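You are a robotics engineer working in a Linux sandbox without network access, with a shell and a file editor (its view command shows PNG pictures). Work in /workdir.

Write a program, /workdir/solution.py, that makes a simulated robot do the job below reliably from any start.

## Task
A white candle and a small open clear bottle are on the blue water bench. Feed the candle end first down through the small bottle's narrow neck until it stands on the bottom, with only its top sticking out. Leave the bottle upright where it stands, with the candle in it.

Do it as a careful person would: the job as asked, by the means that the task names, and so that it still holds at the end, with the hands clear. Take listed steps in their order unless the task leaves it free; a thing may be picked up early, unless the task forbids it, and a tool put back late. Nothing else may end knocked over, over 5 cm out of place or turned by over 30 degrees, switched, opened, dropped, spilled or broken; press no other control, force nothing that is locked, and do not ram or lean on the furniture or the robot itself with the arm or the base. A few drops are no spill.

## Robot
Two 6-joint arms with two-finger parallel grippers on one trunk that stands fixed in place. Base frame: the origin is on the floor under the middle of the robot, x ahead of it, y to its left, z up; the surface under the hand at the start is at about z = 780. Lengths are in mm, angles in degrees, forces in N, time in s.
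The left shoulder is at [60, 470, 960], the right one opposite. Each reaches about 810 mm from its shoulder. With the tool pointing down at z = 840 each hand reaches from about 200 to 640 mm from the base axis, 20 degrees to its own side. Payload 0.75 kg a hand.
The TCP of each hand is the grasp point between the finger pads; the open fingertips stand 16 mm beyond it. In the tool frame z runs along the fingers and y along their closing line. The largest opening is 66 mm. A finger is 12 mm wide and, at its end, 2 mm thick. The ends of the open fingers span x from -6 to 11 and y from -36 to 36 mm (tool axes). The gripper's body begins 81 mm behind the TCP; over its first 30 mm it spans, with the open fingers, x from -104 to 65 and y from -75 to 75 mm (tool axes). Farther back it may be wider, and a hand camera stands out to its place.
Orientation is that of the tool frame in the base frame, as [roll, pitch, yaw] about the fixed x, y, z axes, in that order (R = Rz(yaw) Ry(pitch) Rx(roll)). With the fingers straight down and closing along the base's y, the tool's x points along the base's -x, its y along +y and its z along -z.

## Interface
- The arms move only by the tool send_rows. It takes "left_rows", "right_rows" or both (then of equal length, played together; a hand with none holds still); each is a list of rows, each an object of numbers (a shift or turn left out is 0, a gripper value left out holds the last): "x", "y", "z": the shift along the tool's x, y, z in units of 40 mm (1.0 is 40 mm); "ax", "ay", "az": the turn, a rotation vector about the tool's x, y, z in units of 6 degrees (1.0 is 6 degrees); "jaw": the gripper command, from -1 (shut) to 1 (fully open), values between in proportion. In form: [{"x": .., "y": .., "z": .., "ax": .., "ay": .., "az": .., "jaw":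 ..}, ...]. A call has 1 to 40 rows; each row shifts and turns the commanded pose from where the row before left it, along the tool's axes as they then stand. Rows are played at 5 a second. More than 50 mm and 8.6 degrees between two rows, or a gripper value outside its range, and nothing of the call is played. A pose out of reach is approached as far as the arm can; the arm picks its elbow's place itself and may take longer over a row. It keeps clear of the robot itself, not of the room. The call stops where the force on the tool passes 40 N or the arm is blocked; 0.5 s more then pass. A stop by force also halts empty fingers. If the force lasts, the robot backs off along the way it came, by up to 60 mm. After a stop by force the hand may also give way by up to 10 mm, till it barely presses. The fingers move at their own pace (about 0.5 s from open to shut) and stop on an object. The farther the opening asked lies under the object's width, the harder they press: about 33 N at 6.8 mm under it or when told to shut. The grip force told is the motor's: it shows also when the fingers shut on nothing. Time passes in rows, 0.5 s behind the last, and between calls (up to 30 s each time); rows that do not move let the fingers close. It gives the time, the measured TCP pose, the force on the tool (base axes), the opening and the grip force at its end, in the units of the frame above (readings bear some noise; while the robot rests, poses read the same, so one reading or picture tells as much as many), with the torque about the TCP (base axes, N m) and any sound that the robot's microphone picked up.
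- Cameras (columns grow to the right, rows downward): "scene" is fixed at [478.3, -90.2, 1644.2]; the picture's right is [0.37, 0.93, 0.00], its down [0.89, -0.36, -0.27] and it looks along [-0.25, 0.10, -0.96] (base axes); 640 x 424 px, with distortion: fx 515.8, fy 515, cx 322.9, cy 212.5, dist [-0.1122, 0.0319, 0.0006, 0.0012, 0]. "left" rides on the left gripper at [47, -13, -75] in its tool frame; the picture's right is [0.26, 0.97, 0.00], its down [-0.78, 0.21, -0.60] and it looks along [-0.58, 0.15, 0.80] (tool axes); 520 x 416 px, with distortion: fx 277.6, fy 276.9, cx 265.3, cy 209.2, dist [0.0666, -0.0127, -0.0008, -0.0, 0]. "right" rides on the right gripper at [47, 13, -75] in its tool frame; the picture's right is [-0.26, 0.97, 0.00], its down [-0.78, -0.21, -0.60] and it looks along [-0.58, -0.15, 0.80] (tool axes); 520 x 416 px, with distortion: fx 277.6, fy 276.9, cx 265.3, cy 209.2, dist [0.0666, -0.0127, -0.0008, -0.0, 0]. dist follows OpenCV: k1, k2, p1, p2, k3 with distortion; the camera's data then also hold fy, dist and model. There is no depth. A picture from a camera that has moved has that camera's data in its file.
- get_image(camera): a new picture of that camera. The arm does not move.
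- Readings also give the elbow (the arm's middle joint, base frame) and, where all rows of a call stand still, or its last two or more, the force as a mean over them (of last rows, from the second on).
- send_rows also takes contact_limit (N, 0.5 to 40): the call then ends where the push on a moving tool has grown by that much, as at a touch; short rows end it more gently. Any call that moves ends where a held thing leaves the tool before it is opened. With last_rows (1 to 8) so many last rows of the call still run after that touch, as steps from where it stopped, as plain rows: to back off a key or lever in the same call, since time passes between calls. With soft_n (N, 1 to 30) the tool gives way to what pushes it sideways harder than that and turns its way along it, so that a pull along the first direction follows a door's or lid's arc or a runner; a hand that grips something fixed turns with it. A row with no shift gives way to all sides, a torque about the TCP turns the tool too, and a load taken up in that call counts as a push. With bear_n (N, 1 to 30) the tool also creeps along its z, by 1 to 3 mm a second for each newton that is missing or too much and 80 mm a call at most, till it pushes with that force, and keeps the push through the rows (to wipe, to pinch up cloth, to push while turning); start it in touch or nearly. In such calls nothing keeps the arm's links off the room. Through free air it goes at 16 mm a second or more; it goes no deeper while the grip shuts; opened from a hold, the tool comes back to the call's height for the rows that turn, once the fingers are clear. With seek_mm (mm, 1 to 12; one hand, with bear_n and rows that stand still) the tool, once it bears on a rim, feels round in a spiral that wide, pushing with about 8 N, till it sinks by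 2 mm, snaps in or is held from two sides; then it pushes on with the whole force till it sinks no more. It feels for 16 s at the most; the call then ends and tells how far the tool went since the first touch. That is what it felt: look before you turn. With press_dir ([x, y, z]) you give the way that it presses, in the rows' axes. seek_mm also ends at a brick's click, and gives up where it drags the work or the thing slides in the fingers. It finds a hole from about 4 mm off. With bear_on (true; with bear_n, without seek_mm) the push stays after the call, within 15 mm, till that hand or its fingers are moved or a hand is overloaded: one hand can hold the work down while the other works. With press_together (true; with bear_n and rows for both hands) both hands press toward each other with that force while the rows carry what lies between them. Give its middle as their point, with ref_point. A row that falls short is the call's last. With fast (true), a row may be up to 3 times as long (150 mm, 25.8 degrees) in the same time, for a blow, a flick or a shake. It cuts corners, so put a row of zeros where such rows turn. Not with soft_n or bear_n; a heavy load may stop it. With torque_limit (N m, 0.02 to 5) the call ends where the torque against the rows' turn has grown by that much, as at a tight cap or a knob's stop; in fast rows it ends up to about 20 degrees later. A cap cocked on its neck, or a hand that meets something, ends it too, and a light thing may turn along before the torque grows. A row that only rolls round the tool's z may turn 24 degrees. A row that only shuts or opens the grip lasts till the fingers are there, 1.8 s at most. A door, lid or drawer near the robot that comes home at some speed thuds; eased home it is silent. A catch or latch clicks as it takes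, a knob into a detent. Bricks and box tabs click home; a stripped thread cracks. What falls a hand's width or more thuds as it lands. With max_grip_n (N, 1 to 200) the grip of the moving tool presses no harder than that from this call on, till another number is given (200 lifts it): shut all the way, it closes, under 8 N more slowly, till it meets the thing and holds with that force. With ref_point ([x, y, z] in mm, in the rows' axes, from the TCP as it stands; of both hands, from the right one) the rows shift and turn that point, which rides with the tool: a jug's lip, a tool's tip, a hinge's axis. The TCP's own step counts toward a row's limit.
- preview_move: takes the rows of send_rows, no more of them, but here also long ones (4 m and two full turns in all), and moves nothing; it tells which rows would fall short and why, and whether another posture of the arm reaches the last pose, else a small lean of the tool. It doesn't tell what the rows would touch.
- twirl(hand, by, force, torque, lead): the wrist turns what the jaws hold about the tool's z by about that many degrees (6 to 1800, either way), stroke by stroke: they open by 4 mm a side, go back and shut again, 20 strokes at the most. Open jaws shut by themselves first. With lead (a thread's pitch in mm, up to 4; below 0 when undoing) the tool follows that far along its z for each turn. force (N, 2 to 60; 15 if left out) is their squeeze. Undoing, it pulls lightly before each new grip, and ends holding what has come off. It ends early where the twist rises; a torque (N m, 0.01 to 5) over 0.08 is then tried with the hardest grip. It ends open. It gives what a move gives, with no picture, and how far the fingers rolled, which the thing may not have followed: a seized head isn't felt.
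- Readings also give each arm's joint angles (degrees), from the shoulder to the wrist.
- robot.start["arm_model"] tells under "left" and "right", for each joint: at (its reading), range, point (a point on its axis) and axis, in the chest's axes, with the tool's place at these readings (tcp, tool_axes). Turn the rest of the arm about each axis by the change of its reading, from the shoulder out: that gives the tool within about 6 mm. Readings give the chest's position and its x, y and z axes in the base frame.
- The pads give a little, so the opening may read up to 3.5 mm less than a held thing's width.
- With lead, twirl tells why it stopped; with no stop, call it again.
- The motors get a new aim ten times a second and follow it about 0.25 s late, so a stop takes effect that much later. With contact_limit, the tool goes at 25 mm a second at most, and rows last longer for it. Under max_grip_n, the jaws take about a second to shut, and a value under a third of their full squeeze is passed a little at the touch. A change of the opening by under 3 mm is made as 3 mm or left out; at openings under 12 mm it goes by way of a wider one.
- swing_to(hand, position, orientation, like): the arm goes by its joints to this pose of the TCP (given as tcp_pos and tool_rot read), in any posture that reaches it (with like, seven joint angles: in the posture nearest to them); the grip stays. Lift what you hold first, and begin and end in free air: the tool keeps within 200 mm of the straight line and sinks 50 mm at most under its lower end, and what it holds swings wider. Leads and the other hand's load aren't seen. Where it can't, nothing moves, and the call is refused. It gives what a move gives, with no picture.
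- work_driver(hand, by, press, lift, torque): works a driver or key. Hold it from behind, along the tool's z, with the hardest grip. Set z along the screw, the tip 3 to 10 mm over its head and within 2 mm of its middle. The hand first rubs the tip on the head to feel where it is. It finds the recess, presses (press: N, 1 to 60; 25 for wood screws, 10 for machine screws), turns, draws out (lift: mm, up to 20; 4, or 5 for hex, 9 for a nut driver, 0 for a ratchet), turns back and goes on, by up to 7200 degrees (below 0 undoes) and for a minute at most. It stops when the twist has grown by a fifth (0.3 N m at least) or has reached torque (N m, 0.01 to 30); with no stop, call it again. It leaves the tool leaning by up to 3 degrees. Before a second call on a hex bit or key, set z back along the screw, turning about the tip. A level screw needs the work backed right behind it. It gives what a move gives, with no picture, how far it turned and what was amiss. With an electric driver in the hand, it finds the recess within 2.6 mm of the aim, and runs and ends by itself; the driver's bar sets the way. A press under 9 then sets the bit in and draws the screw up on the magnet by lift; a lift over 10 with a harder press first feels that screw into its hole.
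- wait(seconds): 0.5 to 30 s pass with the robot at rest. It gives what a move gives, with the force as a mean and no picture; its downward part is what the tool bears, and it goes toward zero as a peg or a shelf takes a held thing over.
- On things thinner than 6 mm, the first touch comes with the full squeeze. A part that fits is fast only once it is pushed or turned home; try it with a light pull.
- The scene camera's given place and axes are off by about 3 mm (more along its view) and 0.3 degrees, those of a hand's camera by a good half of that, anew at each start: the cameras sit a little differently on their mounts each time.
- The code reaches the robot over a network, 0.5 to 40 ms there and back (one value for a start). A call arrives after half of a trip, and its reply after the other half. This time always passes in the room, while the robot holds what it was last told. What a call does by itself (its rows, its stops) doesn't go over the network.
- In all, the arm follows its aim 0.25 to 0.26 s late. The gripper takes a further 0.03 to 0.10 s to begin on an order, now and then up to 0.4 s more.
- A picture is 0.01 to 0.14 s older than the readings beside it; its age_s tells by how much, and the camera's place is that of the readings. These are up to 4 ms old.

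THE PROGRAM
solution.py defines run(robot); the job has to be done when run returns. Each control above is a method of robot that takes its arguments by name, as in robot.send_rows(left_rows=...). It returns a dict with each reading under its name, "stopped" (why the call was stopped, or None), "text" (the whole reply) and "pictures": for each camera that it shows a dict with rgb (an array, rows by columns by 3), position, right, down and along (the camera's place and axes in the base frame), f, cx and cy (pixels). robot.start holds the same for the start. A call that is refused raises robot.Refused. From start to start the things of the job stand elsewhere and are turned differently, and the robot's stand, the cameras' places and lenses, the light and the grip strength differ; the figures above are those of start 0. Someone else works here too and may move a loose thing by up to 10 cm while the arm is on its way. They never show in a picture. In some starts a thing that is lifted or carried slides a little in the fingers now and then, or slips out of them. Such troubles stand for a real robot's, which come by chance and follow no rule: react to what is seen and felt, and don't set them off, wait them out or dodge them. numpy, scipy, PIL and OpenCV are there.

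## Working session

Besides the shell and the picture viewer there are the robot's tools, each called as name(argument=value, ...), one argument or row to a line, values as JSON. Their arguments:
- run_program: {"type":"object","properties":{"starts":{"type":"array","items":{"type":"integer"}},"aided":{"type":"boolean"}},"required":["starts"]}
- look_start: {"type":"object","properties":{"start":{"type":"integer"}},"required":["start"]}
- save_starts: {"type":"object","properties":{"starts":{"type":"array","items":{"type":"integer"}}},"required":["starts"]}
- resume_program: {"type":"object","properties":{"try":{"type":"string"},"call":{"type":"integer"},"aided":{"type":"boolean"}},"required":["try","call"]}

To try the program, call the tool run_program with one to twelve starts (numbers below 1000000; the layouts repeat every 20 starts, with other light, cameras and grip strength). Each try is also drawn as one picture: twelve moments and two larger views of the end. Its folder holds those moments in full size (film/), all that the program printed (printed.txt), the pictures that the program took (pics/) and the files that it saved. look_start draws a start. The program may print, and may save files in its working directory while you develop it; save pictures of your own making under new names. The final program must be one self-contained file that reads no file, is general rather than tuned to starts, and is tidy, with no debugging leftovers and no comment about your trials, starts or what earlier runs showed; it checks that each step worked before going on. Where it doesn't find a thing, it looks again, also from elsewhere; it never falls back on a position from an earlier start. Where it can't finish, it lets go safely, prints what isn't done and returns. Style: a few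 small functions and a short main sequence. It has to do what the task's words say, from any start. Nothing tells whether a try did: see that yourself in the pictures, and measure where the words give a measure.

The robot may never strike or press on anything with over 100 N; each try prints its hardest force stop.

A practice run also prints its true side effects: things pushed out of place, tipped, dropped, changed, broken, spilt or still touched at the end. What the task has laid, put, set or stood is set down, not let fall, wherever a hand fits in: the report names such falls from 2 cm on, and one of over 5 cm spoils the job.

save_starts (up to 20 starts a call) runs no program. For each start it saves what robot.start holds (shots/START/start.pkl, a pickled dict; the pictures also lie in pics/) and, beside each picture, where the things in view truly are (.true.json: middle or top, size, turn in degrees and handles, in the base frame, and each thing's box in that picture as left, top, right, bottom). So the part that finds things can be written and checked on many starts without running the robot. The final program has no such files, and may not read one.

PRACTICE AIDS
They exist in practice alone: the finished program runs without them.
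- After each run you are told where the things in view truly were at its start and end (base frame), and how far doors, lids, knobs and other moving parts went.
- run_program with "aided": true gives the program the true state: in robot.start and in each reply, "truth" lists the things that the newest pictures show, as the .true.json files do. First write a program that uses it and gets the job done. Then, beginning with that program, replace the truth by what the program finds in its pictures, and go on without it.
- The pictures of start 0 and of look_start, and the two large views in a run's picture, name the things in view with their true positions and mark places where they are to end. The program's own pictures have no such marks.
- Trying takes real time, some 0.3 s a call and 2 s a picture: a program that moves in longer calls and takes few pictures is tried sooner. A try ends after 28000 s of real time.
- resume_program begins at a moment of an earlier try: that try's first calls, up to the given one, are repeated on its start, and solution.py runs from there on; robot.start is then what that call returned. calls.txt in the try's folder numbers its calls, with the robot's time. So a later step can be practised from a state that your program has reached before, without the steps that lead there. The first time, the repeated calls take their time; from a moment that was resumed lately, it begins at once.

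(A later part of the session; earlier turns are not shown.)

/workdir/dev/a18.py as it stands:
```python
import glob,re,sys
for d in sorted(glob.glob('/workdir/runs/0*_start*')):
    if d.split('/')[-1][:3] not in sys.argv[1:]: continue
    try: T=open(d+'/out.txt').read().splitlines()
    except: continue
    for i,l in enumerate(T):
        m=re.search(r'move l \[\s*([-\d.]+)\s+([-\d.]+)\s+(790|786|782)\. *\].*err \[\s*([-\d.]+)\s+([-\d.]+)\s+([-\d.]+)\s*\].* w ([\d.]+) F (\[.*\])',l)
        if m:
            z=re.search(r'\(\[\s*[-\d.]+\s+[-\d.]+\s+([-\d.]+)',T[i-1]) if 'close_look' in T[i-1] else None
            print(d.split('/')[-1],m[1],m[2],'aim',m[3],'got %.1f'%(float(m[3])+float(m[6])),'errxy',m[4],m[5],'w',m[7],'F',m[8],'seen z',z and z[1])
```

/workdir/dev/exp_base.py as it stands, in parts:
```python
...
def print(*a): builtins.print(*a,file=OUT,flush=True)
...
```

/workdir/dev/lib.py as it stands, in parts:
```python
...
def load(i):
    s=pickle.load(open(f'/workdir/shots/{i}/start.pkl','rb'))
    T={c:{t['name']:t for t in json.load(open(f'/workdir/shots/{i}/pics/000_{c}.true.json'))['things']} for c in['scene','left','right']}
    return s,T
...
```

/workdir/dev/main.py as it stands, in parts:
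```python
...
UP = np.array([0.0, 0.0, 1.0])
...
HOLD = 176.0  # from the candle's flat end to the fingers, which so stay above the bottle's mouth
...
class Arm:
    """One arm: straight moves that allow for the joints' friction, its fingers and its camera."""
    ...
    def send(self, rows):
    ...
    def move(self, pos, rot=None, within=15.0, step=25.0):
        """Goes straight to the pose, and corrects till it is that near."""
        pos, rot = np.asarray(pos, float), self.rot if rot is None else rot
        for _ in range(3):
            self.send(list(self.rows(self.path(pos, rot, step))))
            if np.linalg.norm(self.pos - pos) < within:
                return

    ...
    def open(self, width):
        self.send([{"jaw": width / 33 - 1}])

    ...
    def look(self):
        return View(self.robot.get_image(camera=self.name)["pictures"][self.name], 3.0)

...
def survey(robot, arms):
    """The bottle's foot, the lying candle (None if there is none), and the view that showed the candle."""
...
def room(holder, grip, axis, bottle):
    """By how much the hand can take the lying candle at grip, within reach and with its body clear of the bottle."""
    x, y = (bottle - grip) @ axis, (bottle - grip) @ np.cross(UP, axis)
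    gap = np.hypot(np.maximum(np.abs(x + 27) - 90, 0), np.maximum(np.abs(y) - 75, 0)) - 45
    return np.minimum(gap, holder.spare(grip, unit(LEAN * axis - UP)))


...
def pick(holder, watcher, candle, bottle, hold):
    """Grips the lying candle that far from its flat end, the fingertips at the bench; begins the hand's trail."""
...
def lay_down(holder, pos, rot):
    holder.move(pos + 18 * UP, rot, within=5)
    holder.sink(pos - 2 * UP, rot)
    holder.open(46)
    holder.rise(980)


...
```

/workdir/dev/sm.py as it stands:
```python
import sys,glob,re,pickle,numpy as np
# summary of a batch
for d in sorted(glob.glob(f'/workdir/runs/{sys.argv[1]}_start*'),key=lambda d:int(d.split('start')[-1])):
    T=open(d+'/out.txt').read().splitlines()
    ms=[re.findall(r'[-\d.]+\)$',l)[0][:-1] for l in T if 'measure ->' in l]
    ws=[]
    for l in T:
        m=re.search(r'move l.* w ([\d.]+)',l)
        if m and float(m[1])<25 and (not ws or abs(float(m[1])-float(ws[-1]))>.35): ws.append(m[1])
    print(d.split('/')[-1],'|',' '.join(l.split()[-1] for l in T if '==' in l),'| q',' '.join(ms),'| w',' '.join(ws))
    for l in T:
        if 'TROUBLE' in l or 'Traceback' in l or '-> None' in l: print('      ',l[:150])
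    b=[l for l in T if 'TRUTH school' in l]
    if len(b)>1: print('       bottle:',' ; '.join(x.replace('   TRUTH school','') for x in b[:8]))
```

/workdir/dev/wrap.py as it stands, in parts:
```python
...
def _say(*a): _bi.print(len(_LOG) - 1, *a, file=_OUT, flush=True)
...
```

run_program(
  starts=[1,2,5,6,7,9,13,16],
  aided=true,
)

```text
start 1: the program ran to its end; ended at 112 s after 78 calls; force stops 0; side effects: none; picture: runs/012_start1/film.png
truly, at the start (base frame, mm): candle middle [420.0, 120.0, 789.0], turned 0.0 degrees; school bottle top [399.0, -67.0, 784.0], turned -41.0 degrees; school water bottle middle [399.0, -67.0, 860.0], turned -41.0 degrees; catch basin middle [520.0, 370.0, 815.0], turned 134.0 degrees; bottle cap middle [400.0, -220.0, 788.0], turned -90.0 degrees; urn tap lever middle [535.0, -290.0, 953.0], turned to 0.0 degrees (shut 0.0, open 60.0); bottled water with its pump middle [707.0, 40.0, 960.0], turned -90.0 degrees; urn heat dial middle [582.0, -230.0, 831.0], turned to 180.0 degrees (shut 180.0, open 0.0); bucket riser middle [750.0, 370.0, 870.0], turned -90.0 degrees
truly, at the end (base frame, mm): candle middle [402.0, -66.0, 884.0], turned 6.0 degrees; urn tap lever middle [535.0, -290.0, 953.0], turned to 0.0 degrees (shut 0.0, open 60.0); bottle cap middle [400.0, -220.0, 788.0], turned -90.0 degrees; catch basin middle [520.0, 370.0, 815.0], turned 134.0 degrees; school water bottle middle [399.0, -67.0, 860.0], turned -41.0 degrees; urn heat dial middle [582.0, -230.0, 831.0], turned to 180.0 degrees (shut 180.0, open 0.0)
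truly, parts that move: urn tap lever turns from 0 (shut) to 60 (open) degrees: 0 at the start, 0 to 0 on the way, 0 at the end; urn heat dial turns from 180 (shut) to 0 (open) degrees: 180 at the start, 180 to 180 on the way, 180 at the end; hand-wash bucket tap turns from 0 (shut) to 90 (open) degrees: 0 at the start, 0 to 0 on the way, 0 at the end
The candle stands in the bottle.

start 2: the program ran to its end; ended at 115 s after 78 calls; force stops 0; side effects: none; picture: runs/012_start2/film.png
truly, at the start (base frame, mm): candle middle [370.0, 120.0, 789.0], turned 0.0 degrees; school bottle top [370.0, -103.0, 784.0], turned 92.0 degrees; school water bottle middle [370.0, -103.0, 860.0], turned 92.0 degrees; urn tap lever middle [485.0, -290.0, 953.0], turned to 0.0 degrees (shut 0.0, open 60.0); bottle cap middle [350.0, -220.0, 788.0], turned -90.0 degrees; catch basin middle [470.0, 370.0, 815.0], turned 134.0 degrees; urn heat dial middle [532.0, -230.0, 831.0], turned to 180.0 degrees (shut 180.0, open 0.0); bottled water with its pump middle [657.0, 40.0, 960.0], turned -90.0 degrees; hand-wash bucket middle [677.0, 370.0, 1080.0], turned -90.0 degrees; bucket riser middle [700.0, 370.0, 870.0], turned -90.0 degrees; urn middle [615.0, -290.0, 975.0], turned -90.0 degrees; blue drinking cup middle [371.0, 570.0, 833.0], turned -12.0 degrees
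truly, at the end (base frame, mm): candle middle [371.0, -103.0, 884.0], turned 12.0 degrees; school bottle top [370.0, -103.0, 784.0], turned 92.0 degrees; urn tap lever middle [485.0, -290.0, 953.0], turned to 0.0 degrees (shut 0.0, open 60.0); bottle cap middle [350.0, -220.0, 788.0], turned -90.0 degrees; school water bottle middle [370.0, -103.0, 860.0], turned 92.0 degrees; catch basin middle [470.0, 370.0, 815.0], turned 134.0 degrees; blue drinking cup middle [371.0, 570.0, 833.0], turned -12.0 degrees; urn heat dial middle [532.0, -230.0, 831.0], turned to 180.0 degrees (shut 180.0, open 0.0); urn middle [615.0, -290.0, 975.0], turned -90.0 degrees; hand-wash bucket middle [677.0, 370.0, 1080.0], turned -90.0 degrees
truly, parts that move: urn tap lever turns from 0 (shut) to 60 (open) degrees: 0 at the start, 0 to 0 on the way, 0 at the end; urn heat dial turns from 180 (shut) to 0 (open) degrees: 180 at the start, 180 to 180 on the way, 180 at the end; hand-wash bucket tap turns from 0 (shut) to 90 (open) degrees: 0 at the start, 0 to 0 on the way, 0 at the end
The candle stands in the bottle.

start 5: the program ran to its end; ended at 110 s after 74 calls; force stops 0; side effects: none; picture: runs/012_start5/film.png
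truly, at the start (base frame, mm): candle middle [320.0, 70.0, 789.0], turned 0.0 degrees; school bottle top [337.0, -138.0, 784.0], turned -63.0 degrees; school water bottle middle [337.0, -138.0, 860.0], turned -63.0 degrees; bottle cap middle [300.0, -270.0, 788.0], turned -90.0 degrees; urn heat dial middle [482.0, -280.0, 831.0], turned to 180.0 degrees (shut 180.0, open 0.0); hand-wash bucket tap middle [495.0, 320.0, 1009.0], turned to 0.0 degrees (shut 0.0, open 90.0); catch basin middle [420.0, 320.0, 815.0], turned 134.0 degrees; urn middle [565.0, -340.0, 975.0], turned -90.0 degrees; bottled water with its pump middle [607.0, -10.0, 960.0], turned -90.0 degrees; hand-wash bucket middle [627.0, 320.0, 1080.0], turned -90.0 degrees; bucket riser middle [650.0, 320.0, 870.0], turned -90.0 degrees; blue drinking cup middle [321.0, 520.0, 833.0], turned -12.0 degrees
truly, at the end (base frame, mm): candle middle [338.0, -136.0, 884.0], turned 7.0 degrees; school bottle top [337.0, -138.0, 784.0], turned -63.0 degrees; urn tap lever middle [435.0, -340.0, 953.0], turned to 0.0 degrees (shut 0.0, open 60.0); hand-wash bucket tap middle [495.0, 320.0, 1009.0], turned to 0.0 degrees (shut 0.0, open 90.0); bottle cap middle [300.0, -270.0, 788.0], turned -90.0 degrees; school water bottle middle [337.0, -138.0, 860.0], turned -63.0 degrees; catch basin middle [420.0, 320.0, 815.0], turned 134.0 degrees; blue drinking cup middle [321.0, 520.0, 833.0], turned -12.0 degrees; urn heat dial middle [482.0, -280.0, 831.0], turned to 180.0 degrees (shut 180.0, open 0.0); hand-wash bucket middle [627.0, 320.0, 1080.0], turned -90.0 degrees; urn middle [565.0, -340.0, 975.0], turned -90.0 degrees; bucket riser middle [650.0, 320.0, 870.0], turned -90.0 degrees
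truly, parts that move: urn heat dial turns from 180 (shut) to 0 (open) degrees: 180 at the start, 180 to 180 on the way, 180 at the end; hand-wash bucket tap turns from 0 (shut) to 90 (open) degrees: 0 at the start, 0 to 0 on the way, 0 at the end; filter tap turns from 0 (shut) to 90 (open) degrees: 0 at the start, 0 to 0 on the way, 0 at the end; urn tap lever turns from 0 (shut) to 60 (open) degrees: 0 at the start, 0 to 0 on the way, 0 at the end
The candle stands in the bottle.

start 6: the program ran to its end; ended at 107 s after 80 calls; force stops 0; side effects: none; picture: runs/012_start6/film.png
truly, at the start (base frame, mm): candle middle [370.0, 120.0, 789.0], turned 0.0 degrees; school bottle top [383.0, -97.0, 784.0], turned 70.0 degrees; school water bottle middle [383.0, -97.0, 860.0], turned 70.0 degrees; urn tap lever middle [485.0, -290.0, 953.0], turned to 0.0 degrees (shut 0.0, open 60.0); bottle cap middle [350.0, -220.0, 788.0], turned -90.0 degrees; urn heat dial middle [532.0, -230.0, 831.0], turned to 180.0 degrees (shut 180.0, open 0.0); hand-wash bucket tap middle [545.0, 370.0, 1009.0], turned to 0.0 degrees (shut 0.0, open 90.0); catch basin middle [470.0, 370.0, 815.0], turned 134.0 degrees; bottled water with its pump middle [657.0, 40.0, 960.0], turned -90.0 degrees; urn lid middle [641.0, -290.0, 1187.0], turned -90.0 degrees; urn middle [615.0, -290.0, 975.0], turned -90.0 degrees; hand-wash bucket middle [677.0, 370.0, 1080.0], turned -90.0 degrees
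truly, at the end (base frame, mm): candle middle [380.0, -98.0, 884.0], turned 13.0 degrees; school bottle top [383.0, -97.0, 784.0], turned 70.0 degrees; urn tap lever middle [485.0, -290.0, 953.0], turned to 0.0 degrees (shut 0.0, open 60.0); hand-wash bucket tap middle [545.0, 370.0, 1009.0], turned to 0.0 degrees (shut 0.0, open 90.0); bottle cap middle [350.0, -220.0, 788.0], turned -90.0 degrees; catch basin middle [470.0, 370.0, 815.0], turned 134.0 degrees; school water bottle middle [383.0, -97.0, 860.0], turned 70.0 degrees; blue drinking cup middle [371.0, 570.0, 833.0], turned -12.0 degrees; urn heat dial middle [532.0, -230.0, 831.0], turned to 180.0 degrees (shut 180.0, open 0.0); urn lid middle [641.0, -290.0, 1187.0], turned -90.0 degrees; urn middle [615.0, -290.0, 975.0], turned -90.0 degrees; hand-wash bucket middle [677.0, 370.0, 1080.0], turned -90.0 degrees
truly, parts that move: urn tap lever turns from 0 (shut) to 60 (open) degrees: 0 at the start, 0 to 0 on the way, 0 at the end; urn heat dial turns from 180 (shut) to 0 (open) degrees: 180 at the start, 180 to 180 on the way, 180 at the end; hand-wash bucket tap turns from 0 (shut) to 90 (open) degrees: 0 at the start, 0 to 0 on the way, 0 at the end
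The candle stands in the bottle.

start 7: the program ran to its end; ended at 90 s after 63 calls; force stops 0; side effects: none; picture: runs/012_start7/film.png
truly, at the start (base frame, mm): candle middle [370.0, 120.0, 789.0], turned 0.0 degrees; school bottle top [365.0, -93.0, 784.0], turned -83.0 degrees; school water bottle middle [365.0, -93.0, 860.0], turned -83.0 degrees; urn tap lever middle [485.0, -290.0, 953.0], turned to 0.0 degrees (shut 0.0, open 60.0); bottle cap middle [350.0, -220.0, 788.0], turned -90.0 degrees; hand-wash bucket tap middle [545.0, 370.0, 1009.0], turned to 0.0 degrees (shut 0.0, open 90.0); catch basin middle [470.0, 370.0, 815.0], turned 134.0 degrees; urn heat dial middle [532.0, -230.0, 831.0], turned to 180.0 degrees (shut 180.0, open 0.0); bottled water with its pump middle [657.0, 40.0, 960.0], turned -90.0 degrees; urn lid middle [641.0, -290.0, 1187.0], turned -90.0 degrees; hand-wash bucket middle [677.0, 370.0, 1080.0], turned -90.0 degrees
truly, at the end (base frame, mm): candle middle [365.0, -95.0, 884.0], turned 2.0 degrees; urn tap lever middle [485.0, -290.0, 953.0], turned to 0.0 degrees (shut 0.0, open 60.0); bottle cap middle [350.0, -220.0, 788.0], turned -90.0 degrees; school water bottle middle [365.0, -93.0, 860.0], turned -83.0 degrees; catch basin middle [470.0, 370.0, 815.0], turned 134.0 degrees; blue drinking cup middle [371.0, 570.0, 833.0], turned -12.0 degrees; urn heat dial middle [532.0, -230.0, 831.0], turned to 180.0 degrees (shut 180.0, open 0.0); urn lid middle [641.0, -290.0, 1187.0], turned -90.0 degrees; urn middle [615.0, -290.0, 975.0], turned -90.0 degrees
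truly, parts that move: urn tap lever turns from 0 (shut) to 60 (open) degrees: 0 at the start, 0 to 0 on the way, 0 at the end; hand-wash bucket tap turns from 0 (shut) to 90 (open) degrees: 0 at the start, 0 to 0 on the way, 0 at the end; urn heat dial turns from 180 (shut) to 0 (open) degrees: 180 at the start, 180 to 180 on the way, 180 at the end; water treatment plunger slides from 0 (shut) to 16 (open) mm: -0 at the start, -0 to -0 on the way, -0 at the end
The candle stands in the bottle.

start 9: the program ran to its end; ended at 88 s after 60 calls; force stops 0; side effects: none; picture: runs/012_start9/film.png
truly, at the start (base frame, mm): candle middle [370.0, 120.0, 789.0], turned 0.0 degrees; school bottle top [369.0, -93.0, 784.0], turned -132.0 degrees; school water bottle middle [369.0, -93.0, 860.0], turned -132.0 degrees; urn tap lever middle [485.0, -290.0, 953.0], turned to 0.0 degrees (shut 0.0, open 60.0); bottle cap middle [350.0, -220.0, 788.0], turned -90.0 degrees; urn heat dial middle [532.0, -230.0, 831.0], turned to 180.0 degrees (shut 180.0, open 0.0); catch basin middle [470.0, 370.0, 815.0], turned 134.0 degrees; bottled water with its pump middle [657.0, 40.0, 960.0], turned -90.0 degrees
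truly, at the end (base frame, mm): candle middle [370.0, -91.0, 884.0], turned 8.0 degrees; urn tap lever middle [485.0, -290.0, 953.0], turned to 0.0 degrees (shut 0.0, open 60.0); bottle cap middle [350.0, -220.0, 788.0], turned -90.0 degrees; catch basin middle [470.0, 370.0, 815.0], turned 134.0 degrees; school water bottle middle [369.0, -93.0, 860.0], turned -132.0 degrees; urn heat dial middle [532.0, -230.0, 831.0], turned to 180.0 degrees (shut 180.0, open 0.0); hand-wash bucket middle [677.0, 370.0, 1080.0], turned -90.0 degrees; urn middle [615.0, -290.0, 975.0], turned -90.0 degrees
truly, parts that move: urn tap lever turns from 0 (shut) to 60 (open) degrees: 0 at the start, 0 to 0 on the way, 0 at the end; urn heat dial turns from 180 (shut) to 0 (open) degrees: 180 at the start, 180 to 180 on the way, 180 at the end; hand-wash bucket tap turns from 0 (shut) to 90 (open) degrees: 0 at the start, 0 to 0 on the way, 0 at the end
The candle stands in the bottle.

start 13: the program ran to its end; ended at 88 s after 60 calls; force stops 0; side effects: none; picture: runs/012_start13/film.png
truly, at the start (base frame, mm): candle middle [370.0, 120.0, 789.0], turned 0.0 degrees; school bottle top [341.0, -105.0, 784.0], turned -122.0 degrees; urn tap lever middle [485.0, -290.0, 953.0], turned to 0.0 degrees (shut 0.0, open 60.0); school water bottle middle [341.0, -105.0, 860.0], turned -122.0 degrees; bottle cap middle [350.0, -220.0, 788.0], turned -90.0 degrees; urn heat dial middle [532.0, -230.0, 831.0], turned to 180.0 degrees (shut 180.0, open 0.0); urn middle [615.0, -290.0, 975.0], turned -90.0 degrees; urn lid middle [641.0, -290.0, 1187.0], turned -90.0 degrees; bottled water with its pump middle [657.0, 40.0, 960.0], turned -90.0 degrees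; catch basin middle [470.0, 370.0, 815.0], turned 134.0 degrees
truly, at the end (base frame, mm): candle middle [343.0, -104.0, 884.0], turned 6.0 degrees; urn tap lever middle [485.0, -290.0, 953.0], turned to 0.0 degrees (shut 0.0, open 60.0); bottle cap middle [350.0, -220.0, 788.0], turned -90.0 degrees; school water bottle middle [341.0, -105.0, 860.0], turned -122.0 degrees; catch basin middle [470.0, 370.0, 815.0], turned 134.0 degrees; urn heat dial middle [532.0, -230.0, 831.0], turned to 180.0 degrees (shut 180.0, open 0.0); urn lid middle [641.0, -290.0, 1187.0], turned -90.0 degrees; hand-wash bucket middle [677.0, 370.0, 1080.0], turned -90.0 degrees; urn middle [615.0, -290.0, 975.0], turned -90.0 degrees
truly, parts that move: urn tap lever turns from 0 (shut) to 60 (open) degrees: 0 at the start, 0 to 0 on the way, 0 at the end; urn heat dial turns from 180 (shut) to 0 (open) degrees: 180 at the start, 180 to 180 on the way, 180 at the end; hand-wash bucket tap turns from 0 (shut) to 90 (open) degrees: 0 at the start, 0 to 0 on the way, 0 at the end
The candle stands in the bottle.

start 16: the program ran to its end; ended at 214 s after 147 calls; force stops 0; side effects: none; picture: runs/012_start16/film.png
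truly, at the start (base frame, mm): candle middle [370.0, 170.0, 789.0], turned 0.0 degrees; school bottle top [343.0, 15.0, 784.0], turned 20.0 degrees; hand-wash bucket tap middle [545.0, 420.0, 1009.0], turned to 0.0 degrees (shut 0.0, open 90.0); catch basin middle [470.0, 420.0, 815.0], turned 134.0 degrees; school water bottle middle [343.0, 15.0, 860.0], turned 20.0 degrees; hand-wash bucket middle [677.0, 420.0, 1080.0], turned -90.0 degrees; urn tap lever middle [485.0, -240.0, 953.0], turned to 0.0 degrees (shut 0.0, open 60.0); bottle cap middle [350.0, -170.0, 788.0], turned -90.0 degrees; bucket riser middle [700.0, 420.0, 870.0], turned -90.0 degrees; blue drinking cup middle [371.0, 620.0, 833.0], turned -12.0 degrees; urn heat dial middle [532.0, -180.0, 831.0], turned to 180.0 degrees (shut 180.0, open 0.0); bottled water with its pump middle [657.0, 90.0, 960.0], turned -90.0 degrees; urn middle [615.0, -240.0, 975.0], turned -90.0 degrees; water filter middle [661.0, 760.0, 995.0], turned -90.0 degrees
truly, at the end (base frame, mm): candle middle [338.0, 17.0, 884.0], turned 22.0 degrees; urn tap lever middle [485.0, -240.0, 953.0], turned to 0.0 degrees (shut 0.0, open 60.0); hand-wash bucket tap middle [545.0, 420.0, 1009.0], turned to 0.0 degrees (shut 0.0, open 90.0); bottle cap middle [350.0, -170.0, 788.0], turned -90.0 degrees; catch basin middle [470.0, 420.0, 815.0], turned 134.0 degrees; urn heat dial middle [532.0, -180.0, 831.0], turned to 180.0 degrees (shut 180.0, open 0.0); blue drinking cup middle [371.0, 620.0, 833.0], turned -12.0 degrees; school water bottle middle [343.0, 15.0, 860.0], turned 20.0 degrees; urn middle [615.0, -240.0, 975.0], turned -90.0 degrees; hand-wash bucket middle [677.0, 420.0, 1080.0], turned -90.0 degrees
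truly, parts that move: hand-wash bucket tap turns from 0 (shut) to 90 (open) degrees: 0 at the start, 0 to 0 on the way, 0 at the end; urn tap lever turns from 0 (shut) to 60 (open) degrees: 0 at the start, 0 to 0 on the way, 0 at the end; urn heat dial turns from 180 (shut) to 0 (open) degrees: 180 at the start, 180 to 180 on the way, 180 at the end
The candle stands in the bottle.
```

```bash
cd /workdir/dev && python3 sm.py 012; cd ..; grep FAKE runs/012_*/out.txt; python3 dev/a18.py 012 | cut -c1-130
```

```text
012_start1 | survey make_room pick put_back put_back survey make_room pick stand_up feed let_go | q 0.92 0.98 0.99 0.94 0.85 0.86 0.79 0.69 0.81 | w 19.4
       9 TROUBLE the candle is not where it was
012_start2 | survey make_room pick put_back put_back survey make_room pick stand_up feed let_go | q 0.99 1.00 1.00 0.95 0.90 0.85 0.61 0.65 1.00 | w 19.2
       8 TROUBLE the bottle is not where it was
012_start5 | survey make_room pick put_back put_back survey make_room pick stand_up feed let_go | q 0.99 0.92 1.00 0.88 0.88 0.81 0.71 0.68 0.86 | w 19.3
       9 TROUBLE the bottle is not where it was
012_start6 | survey make_room pick pick stand_up feed let_go | q 1.00 0.99 0.94 0.89 0.77 0.78 0.54 1.00 | w 19.5
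012_start7 | survey make_room pick stand_up feed let_go | q 0.82 0.95 0.94 0.90 0.92 0.82 0.80 0.76 0.86 | w 19.2
012_start9 | survey make_room pick stand_up feed let_go | q 0.77 1.00 0.99 0.95 0.85 0.89 0.68 0.67 0.84 | w 19.5
012_start13 | survey make_room pick stand_up feed let_go | q 1.00 0.98 0.98 0.94 0.77 0.81 0.76 0.78 0.97 | w 19.4
012_start16 | survey make_room pick put_back put_back survey make_room pick pick stand_up put_back put_back survey make_room pick pick stand_up put_back put_back survey make_room pick stand_up feed let_go | q 0.90 0.89 0.94 0.88 0.73 0.61 0.54 0.84 | w 19.2
       7 TROUBLE the bottle is not where it was
       47 TROUBLE stopped in row 9 (left hand): the held thing left the tool; the commanded pose is now the measured one
       89 TROUBLE stopped in row 6 (left hand): the held thing left the tool; the commanded pose is now the measured one
runs/012_start1/out.txt:4 FAKE candle [-37.8  89.2   0. ]
runs/012_start13/out.txt:4 FAKE candle [30.6  1.8  0. ]
runs/012_start16/out.txt:3 FAKE bottle [-39.3  70.2   0. ]
runs/012_start2/out.txt:4 FAKE bottle [-79.5 -27.6   0. ]
runs/012_start5/out.txt:5 FAKE bottle [-47.1  51.7   0. ]
runs/012_start6/out.txt:3 FAKE candle [-23.8 -42.8   0. ]
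runs/012_start7/out.txt:3 FAKE bottle [ 13.2 -41.4   0. ]
runs/012_start9/out.txt:3 FAKE bottle [-33.5   2.6   0. ]
```

```bash
cd /workdir; grep -vE "move r|find_" runs/012_start16/out.txt | sed -n 14,125p | cut -c1-165
```

```text
11 move l [ 260.  330. 1080.] calls 1 err [0.1 0.2 4.3] [-0.8 -0.8  0.1] w 66.0 F [10.6, -9.0, 5.8] t 23.8
13 == make_room
13 == pick
15 move l [368.7 169.8 980. ] calls 1 err [-0.2  0.1 -7.7] [ 0.9  0.8 -0. ] w 46.0 F [-13.0, 12.9, -3.3] t 33.4
18    close_look -> ([378.1 266.7 797.3] [   3. -100.    0.] M)
19 move l [380.9 166.8 865. ] calls 1 err [ 1.9 -1.6  2.8] [-0.4 -0.5 -0.1] w 46.0 F [3.4, -3.0, 6.2] t 38.1
20    close_look -> ([372.8 268.4 787.9] [   2. -100.    0.] M)
21 move l [374.6 168.4 820. ] calls 1 err [0.5 1.1 0.6] [ 0.1  0.2 -0.1] w 46.0 F [4.0, -2.5, 7.1] t 39.5
22    close_look -> ([371.4 268.  787. ] [   1. -100.    0.] M)
23 move l [372.3 168.  793. ] calls 1 err [ 1.2 -0.4  1.9] [ 0.2 -0.2  0.2] w 45.2 F [3.8, -1.2, 16.3] t 41.8
24 move l [372.3 168.  789. ] calls 1 err [ 1.6 -0.2  5.7] [-0.3 -0.4  0.3] w 44.5 F [-0.2, 0.2, 24.6] t 43.2
26    close_look -> ([370.  271.5 787.1] [   1. -100.   -0.] M)
29 move l [375.  168.3 814.9] calls 2 err [-0.5  0.2  0.1] [ 0.1  0.  -0.2] w 19.2 F [8.3, -6.7, -9.0] t 47.8
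30 move l [375.  218.3 812.9] calls 1 err [-0.4 -2.   1.2] [-0.4 -0.  -0.4] w 19.2 F [13.3, -11.3, -6.4] t 49.3
31 move l [375.  218.3 792.9] calls 1 err [ 0.3 -0.6  2.2] [-0.2 -0.1  0.5] w 19.2 F [4.1, -0.9, 11.6] t 51.2
33 move l [373.7 217.  980. ] calls 1 err [-0.9  2.8 -2.3] [ 0.  -0.1 -0.3] w 46.2 F [-0.6, 0.2, -11.1] t 55.6
33 == pick
35 move l [368.7 143.8 980. ] calls 1 err [ 1.9 -1.7 -1.1] [ 0.3 -0.2  0.3] w 46.2 F [-14.0, 14.1, -6.5] t 58.0
36    TRUTH candle [376.0, 219.0, 789.0] 1.0 90
37    close_look -> ([379.2 325.9 798.7] [   5. -100.    0.] M)
38 move l [388.6 150.1 865. ] calls 1 err [ 0.3 -2.3  1.4] [-0.   0.3 -0.1] w 46.2 F [2.7, -2.6, 6.5] t 60.2
39    close_look -> ([375.2 318.  786.2] [   4. -100.   -0.] M)
40 move l [382.4 142.1 820. ] calls 1 err [ 2.  -0.   1.1] [-0.6 -0.5  0.2] w 46.2 F [-3.4, 4.7, 5.2] t 61.6
41    close_look -> ([374.1 318.7 784.5] [   3. -100.    0.] M)
42 move l [380.  142.8 793. ] calls 1 err [-0.1  1.3  2.3] [0.2 0.3 0.2] w 46.0 F [-1.3, 3.9, 10.5] t 63.8
43 move l [380.  142.8 789. ] calls 1 err [0.8 1.1 5.9] [ 0.1 -0.2  0.6] w 44.8 F [-1.1, 3.6, 25.2] t 65.2
45    close_look -> ([374.1 319.1 784.4] [   3. -100.    0.] M)
46 == stand_up
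47 TROUBLE stopped in row 9 (left hand): the held thing left the tool; the commanded pose is now the measured one
47 == put_back
48 == put_back
49 == survey
50 move l [ 379.8  143.1 1030. ] calls 1 err [-0.9 -0.7 -4.4] [-0.   0.2 -0.2] w 65.8 F [-2.0, 1.3, -10.3] t 73.7
51 move l [ 260.  330. 1080.] calls 1 err [-0.9 -0.4  6. ] [-0.6 -0.7  0.2] w 65.8 F [10.3, -10.0, 5.9] t 79.0
53    TRUTH candle [387.0, 194.0, 789.0] 6.0 90
53 == make_room
53 == pick
55 move l [385.5 194.3 980. ] calls 1 err [ 0.8  1.9 -7. ] [ 0.7  0.9 -0.1] w 45.8 F [-12.2, 11.0, -2.7] t 88.1
58    close_look -> ([386.6 289.  792.7] [ 12. -99.  -0.] M)
59 move l [398.7 189.7 865. ] calls 1 err [ 0.9 -2.   0.8] [-0.2  0.1 -0.1] w 45.8 F [1.6, -1.8, 6.2] t 92.8
60    close_look -> ([381.6 287.5 786.7] [ 11. -99.  -0.] M)
61 move l [392.2 188.  820. ] calls 1 err [ 0.8 -0.2 -0.1] [ 0.3 -0.2 -0.1] w 45.8 F [3.7, -1.3, 6.0] t 94.2
62    close_look -> ([379.2 291.6 785.9] [ 10. -99.  -0.] M)
63 move l [389.2 192.1 820. ] calls 1 err [-0.6 -0.5 -0.9] [-0.1  0.4  0. ] w 45.8 F [15.3, -12.7, -5.8] t 95.4
64    close_look -> ([379.3 290.1 787.5] [ 10. -99.  -0.] M)
65 move l [389.5 190.6 793. ] calls 1 err [1.2 1.9 2.4] [ 0.1 -0.4  0.2] w 45.5 F [3.3, -0.7, 10.4] t 97.7
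66 move l [389.5 190.6 789. ] calls 1 err [1.9 1.4 6.3] [ 0.1 -0.4  0.8] w 44.8 F [-15.5, 16.2, 18.5] t 99.0
68    close_look -> ([378.4 290.4 788.6] [  10. -100.    0.] M)
71 move l [392.1 190.4 814.9] calls 2 err [ 0.4 -0.1  0.4] [ 0.2 -0.1  0.2] w 19.2 F [-2.4, 2.0, -10.9] t 103.5
72 move l [392.1 220.4 812.9] calls 1 err [ 0.7 -0.5  1. ] [-0.3  0.1  0.1] w 19.2 F [15.0, -10.5, -7.9] t 104.9
73 move l [392.1 220.4 792.9] calls 1 err [0.  0.4 2.4] [-0.4 -0.4 -0.1] w 19.2 F [4.7, -1.7, 10.0] t 106.8
75 move l [390.1 219.8 980. ] calls 1 err [ 0.2 -1.  -3.5] [ 0.  -0.2 -0.7] w 46.2 F [-1.1, 0.5, -10.3] t 111.1
75 == pick
77 move l [392.6 148.6 980. ] calls 1 err [ 0.   4.1 -2.3] [0.3 0.3 0.6] w 46.2 F [-13.4, 12.8, -3.9] t 113.4
78    TRUTH candle [392.0, 224.0, 789.0] 6.0 90
79    close_look -> ([388.1 328.7 795.1] [ 13. -99.   0.] M)
80 move l [410.6 154.1 865. ] calls 1 err [ 1.2 -2.4  4.1] [-0.5  0.  -0.2] w 46.2 F [2.9, -3.2, 6.3] t 115.5
81    close_look -> ([384.2 321.8 785.3] [ 11. -99.  -0.] M)
82 move l [404.4 146.9 820. ] calls 1 err [ 0.5  0.6 -0.7] [ 0.2 -0.1 -0.1] w 46.2 F [2.0, -0.2, 5.8] t 117.2
83    close_look -> ([382.9 323.  783.9] [ 11. -99.  -0.] M)
84 move l [401.9 148.1 793. ] calls 1 err [ 1.8 -0.4  2.2] [ 0.1 -0.3  0. ] w 46.0 F [2.6, -0.7, 13.2] t 119.4
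85 move l [401.9 148.1 789. ] calls 1 err [ 2.2 -0.4  6. ] [-0.2 -0.5  0.4] w 45.2 F [3.8, -1.7, 21.7] t 120.7
87    close_look -> ([382.8 323.5 784. ] [  10. -100.   -0.] M)
88 == stand_up
89 TROUBLE stopped in row 6 (left hand): the held thing left the tool; the commanded pose is now the measured one
89 == put_back
90 == put_back
91 == survey
92 move l [ 402.9  146.2 1030. ] calls 1 err [-0.4 -0.9 -6.2] [ 0.4  0.2 -0.1] w 66.0 F [-1.6, 1.3, -10.3] t 129.2
93 move l [ 260.  330. 1080.] calls 1 err [-3.2  1.4  6.9] [-0.9 -0.6  0.1] w 66.0 F [10.1, -9.2, 6.5] t 134.6
95    TRUTH candle [393.0, 222.0, 789.0] 7.0 90
95 == make_room
95 == pick
97 move l [399.6 146.5 980. ] calls 1 err [ 2.5  1.7 -8. ] [ 0.9  0.8 -0. ] w 46.0 F [-14.7, 14.1, -3.9] t 143.6
100    close_look -> ([387.  324.7 793. ] [ 14. -99.  -0.] M)
101 move l [412.  150.5 865. ] calls 1 err [ 1.2 -3.4  2.1] [ 0.1 -0.2 -0.1] w 46.0 F [2.3, -3.4, 6.4] t 148.2
102    close_look -> ([383.4 319.2 784. ] [ 13. -99.  -0.] M)
103 move l [405.7 144.7 820. ] calls 1 err [ 0.4  2.  -0.7] [-0.6 -0.1  0.1] w 46.0 F [1.7, 0.0, 4.6] t 149.9
104    close_look -> ([381.6 321.  784.3] [ 12. -99.   0.] M)
105 move l [403.1 146.3 793. ] calls 1 err [ 0.1 -1.3  2.3] [-0.1 -0.   0.1] w 45.8 F [-1.8, 2.8, 9.7] t 152.1
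106 move l [403.1 146.3 789. ] calls 1 err [ 0.6 -1.2  6. ] [-0.2 -0.2  0.2] w 45.0 F [2.2, -2.5, 20.5] t 153.4
108    close_look -> ([381.9 322.1 783.1] [ 11. -99.  -0.] M)
109 == stand_up
110 move l [ 405.4  145.9 1000. ] calls 1 err [-0.3 -3.3 -5.8] [ 0.6  1.1 -0.3] w 19.2 F [-1.6, 0.9, -10.6] t 158.4
111 move l [ 405.4  145.9 1161. ] calls 1 err [-1.6  2.5  2.4] [-0.1 -0.3  0.1] w 19.2 F [1.9, -0.6, 6.7] t 162.6
111 == feed
112 move l [ 341.3   22.4 1159.9] calls 1 err [-0.4 -0.3 -3.8] [ 0.4 -0.  -0.1] w 19.2 F [-9.7, 12.8, -2.7] t 164.7
113    TRUTH candle [357.0, 14.0, 1094.0] 17.0 7
115    TRUTH candle [357.0, 13.0, 1095.0] 17.0 7
115    measure -> ([359.   -0.8 996.1] [-3. 12. 99.] 0.90)
115    next_height -> 968.00
116 move l [ 328.9   17.9 1130. ] calls 1 err [ 1.5 -1.5  3.3] [-0.3 -0.6  0.2] w 19.2 F [13.5, -13.7, -3.8] t 169.1
117    TRUTH candle [344.0, 16.0, 1070.0] 17.0 1
119    TRUTH candle [343.0, 16.0, 1069.0] 17.0 1
119    measure -> ([346.   15.1 970.7] [ -2.   0. 100.] 0.89)
119    next_height -> 952.00
120 move l [ 329.6   15.9 1114.8] calls 1 err [-0.9  1.2 -0.6] [0.2 0.2 0.3] w 19.2 F [1.5, -1.4, 7.7] t 173.2
121    TRUTH candle [341.0, 16.0, 1050.0] 17.0 0
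123    TRUTH candle [341.0, 16.0, 1049.0] 17.0 0
123    measure -> ([341.9  16.7 949.4] [  1.  -1. 100.] 0.94)
123    next_height -> 922.00
124 move l [ 328.2   16.3 1086.7] calls 1 err [ 0.1 -0.7 -2. ] [ 0.2 -0.1  0. ] w 19.2 F [3.0, -2.3, 6.5] t 178.3
125    TRUTH candle [343.0, 14.0, 1021.0] 17.0 1
127    TRUTH candle [343.0, 15.0, 1020.0] 17.0 1
127    measure -> ([343.3  14.  904.9] [  0.  -0. 100.] 0.88)
127    next_height -> 854.92
128 move l [ 327.4   16.4 1034.7] calls 1 err [ 0.2 -0.3  0.6] [-0.   0.1 -0.2] w 19.2 F [2.5, -2.2, 7.1] t 184.5
129    TRUTH candle [345.0, 15.0, 971.0] 18.0 1
131    TRUTH candle [344.0, 15.0, 970.0] 18.0 1
131    measure -> ([345.1  14.5 837.6] [  0.  -0. 100.] 0.73)
131    next_height -> 794.00
132 move l [324.9  16.3 991.6] calls 1 err [ 0.5 -0.5 -0.3] [ 0.1  0.2 -0. ] w 19.0 F [2.8, -1.7, 7.0] t 190.2
```

```bash
cd /workdir/dev; cat > a20.py <<'E'
import pickle,glob,numpy as np
for d in sorted(glob.glob('/workdir/runs/0*_start*')):
    try: L=pickle.load(open(d+'/log.pkl','rb'))
    except Exception: continue
    for i,(n,r) in enumerate(L):
        if r.get('stopped') and 'left the tool' in r['stopped']:
            prev=[x for _,x in L[:i] if 'left_tcp_pos' in x][-1]
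            print(d.split('/')[-1],i,r['stopped'][:18],'z0',prev['left_tcp_pos'][2],'z',r['left_tcp_pos'][2],'dt %.1f'%(r['t']-prev['t']),'w0',prev['left_gripper_width'],'f0',prev['left_grasp_force'],'w',r['left_gripper_width'],r['left_grasp_force'],[k for k in r if 'sound' in k or 'hear' in k])
            last=r
print(last['text']); print(last.keys())
E
python3 a20.py
```

```text
007_start16 19 stopped in row 1 ( z0 810.3 z 814.2 dt 0.8 w0 11.8 f0 26.1 w 0.0 22.6 []
007_start19 18 stopped in row 7 ( z0 795.1 z 890.4 dt 2.4 w0 19.5 f0 33.7 w 0.0 25.8 []
007_start5 18 stopped in row 7 ( z0 795.8 z 890.4 dt 2.4 w0 19.4 f0 32.6 w 0.0 25.5 []
007_start6 18 stopped in row 6 ( z0 796.4 z 883.2 dt 2.2 w0 19.9 f0 19.8 w 0.0 15.8 []
008_start16 19 stopped in row 5 ( z0 815.9 z 813.1 dt 2.0 w0 19.2 f0 33.5 w 0.0 23.4 []
009_start6 16 stopped in row 6 ( z0 796.9 z 885.3 dt 2.1 w0 19.5 f0 20.0 w 0.0 15.8 []
009_start8 17 stopped in row 7 ( z0 793.5 z 918.8 dt 2.5 w0 19.4 f0 34.0 w 0.0 24.8 []
009_start9 16 stopped in row 6 ( z0 794.9 z 898.3 dt 2.3 w0 19.5 f0 26.9 w 0.0 20.9 []
010_start6 5 stopped in row 6 ( z0 797.9 z 816.9 dt 2.5 w0 19.5 f0 19.9 w 0.0 15.6 []
011_start11 17 stopped in row 5 ( z0 796.8 z 883.6 dt 2.1 w0 19.4 f0 27.2 w 0.0 17.9 []
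012_start16 47 stopped in row 9 ( z0 794.4 z 959.9 dt 2.8 w0 19.5 f0 32.8 w 0.0 24.1 ['heard']
012_start16 89 stopped in row 6 ( z0 795.0 z 882.9 dt 2.2 w0 19.2 f0 33.1 w 0.0 25.6 []
t: 125.2
left_tcp_pos: [402.8, 146.3, 882.9]
left_tool_rot: [179.5, -5.7, -83.5]
left_wrist_force: [5.7, -5.9, 1.7]
left_wrist_torque: [0.31, 0.34, -0.03]
left_gripper_width: 0.0
left_grasp_force: 25.6
left_joint angles: [41.6, 25.8, 0.0, 88.4, 4.8, 62.0, 135.9]
left_elbow: [198.1, 347.9, 1204.1]
right_tcp_pos: [248.0, -147.4, 1054.0]
right_tool_rot: [-179.6, 9.4, -119.8]
right_wrist_force: [2.5, 4.3, 3.8]
right_wrist_torque: [-0.25, 0.14, -0.01]
right_gripper_width: 66.0
right_grasp_force: 0.0
right_joint angles: [59.9, -3.5, 0.0, 95.8, -0.4, 78.3, -0.2]
right_elbow: [81.1, -434.0, 1262.9]
left joints allow a turn about the tool's z of: [310.0, -40.0]
chest position: [-0.1, 0.1, 960.1]
chest axes: [[1.0, 0.0, 0.0], [0.0, 1.0, 0.0], [0.0, 0.0, 1.0]]
stopped in row 6 (left hand): the held thing left the tool; the commanded pose is now the measured one
dict_keys(['stopped', 'text', 't', 'left_tcp_pos', 'left_tool_rot', 'left_wrist_force', 'left_wrist_torque', 'left_gripper_width', 'left_grasp_force', 'left_joint angles', 'left_elbow', 'right_tcp_pos', 'right_tool_rot', 'right_wrist_force', 'right_wrist_torque', 'right_gripper_width', 'right_grasp_force', 'right_joint angles', 'right_elbow', "left joints allow a turn about the tool's z of", 'chest position', 'chest axes', 'stopped in row 6 (left hand)', 'truth', 'pictures'])
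```

```bash
cd /workdir; cat > dev/x3.py <<'E'

def _run(robot):
    L, R = Arm(robot, 'left'), Arm(robot, 'right')
    b, c, v = survey(robot, (L, R))
    for k in range(10):
        hold = HOLD if k % 2 == 0 else 100
        try:
            if c is None: b, c, v = survey(robot, (L, R))
            if room(L, c[0] + hold * c[1], c[1], b) < 0: hold = 100
            pick(L, R, c, b, hold)
            p, r, w0 = L.pos, L.rot, L.width
            L.move(p + 45 * UP, r, step=10); w1 = L.width
            L.send([{'x': 0.0}] * 8); L.look()
            L.move(p + 45 * UP + [0, 30, 0], r, step=10); L.look()
            _say('CYCLE', k, hold, 'held', w0, w1, L.width)
            lay_down(L, p, r)
        except Trouble as t:
            _say('CYCLE', k, hold, 'FAIL', t); L.open(66); c = None
E
cat dev/main.py dev/wrap.py dev/x3.py > solution.py; python3 -m py_compile solution.py; rm -rf __pycache__
```

```text
(no output)
```

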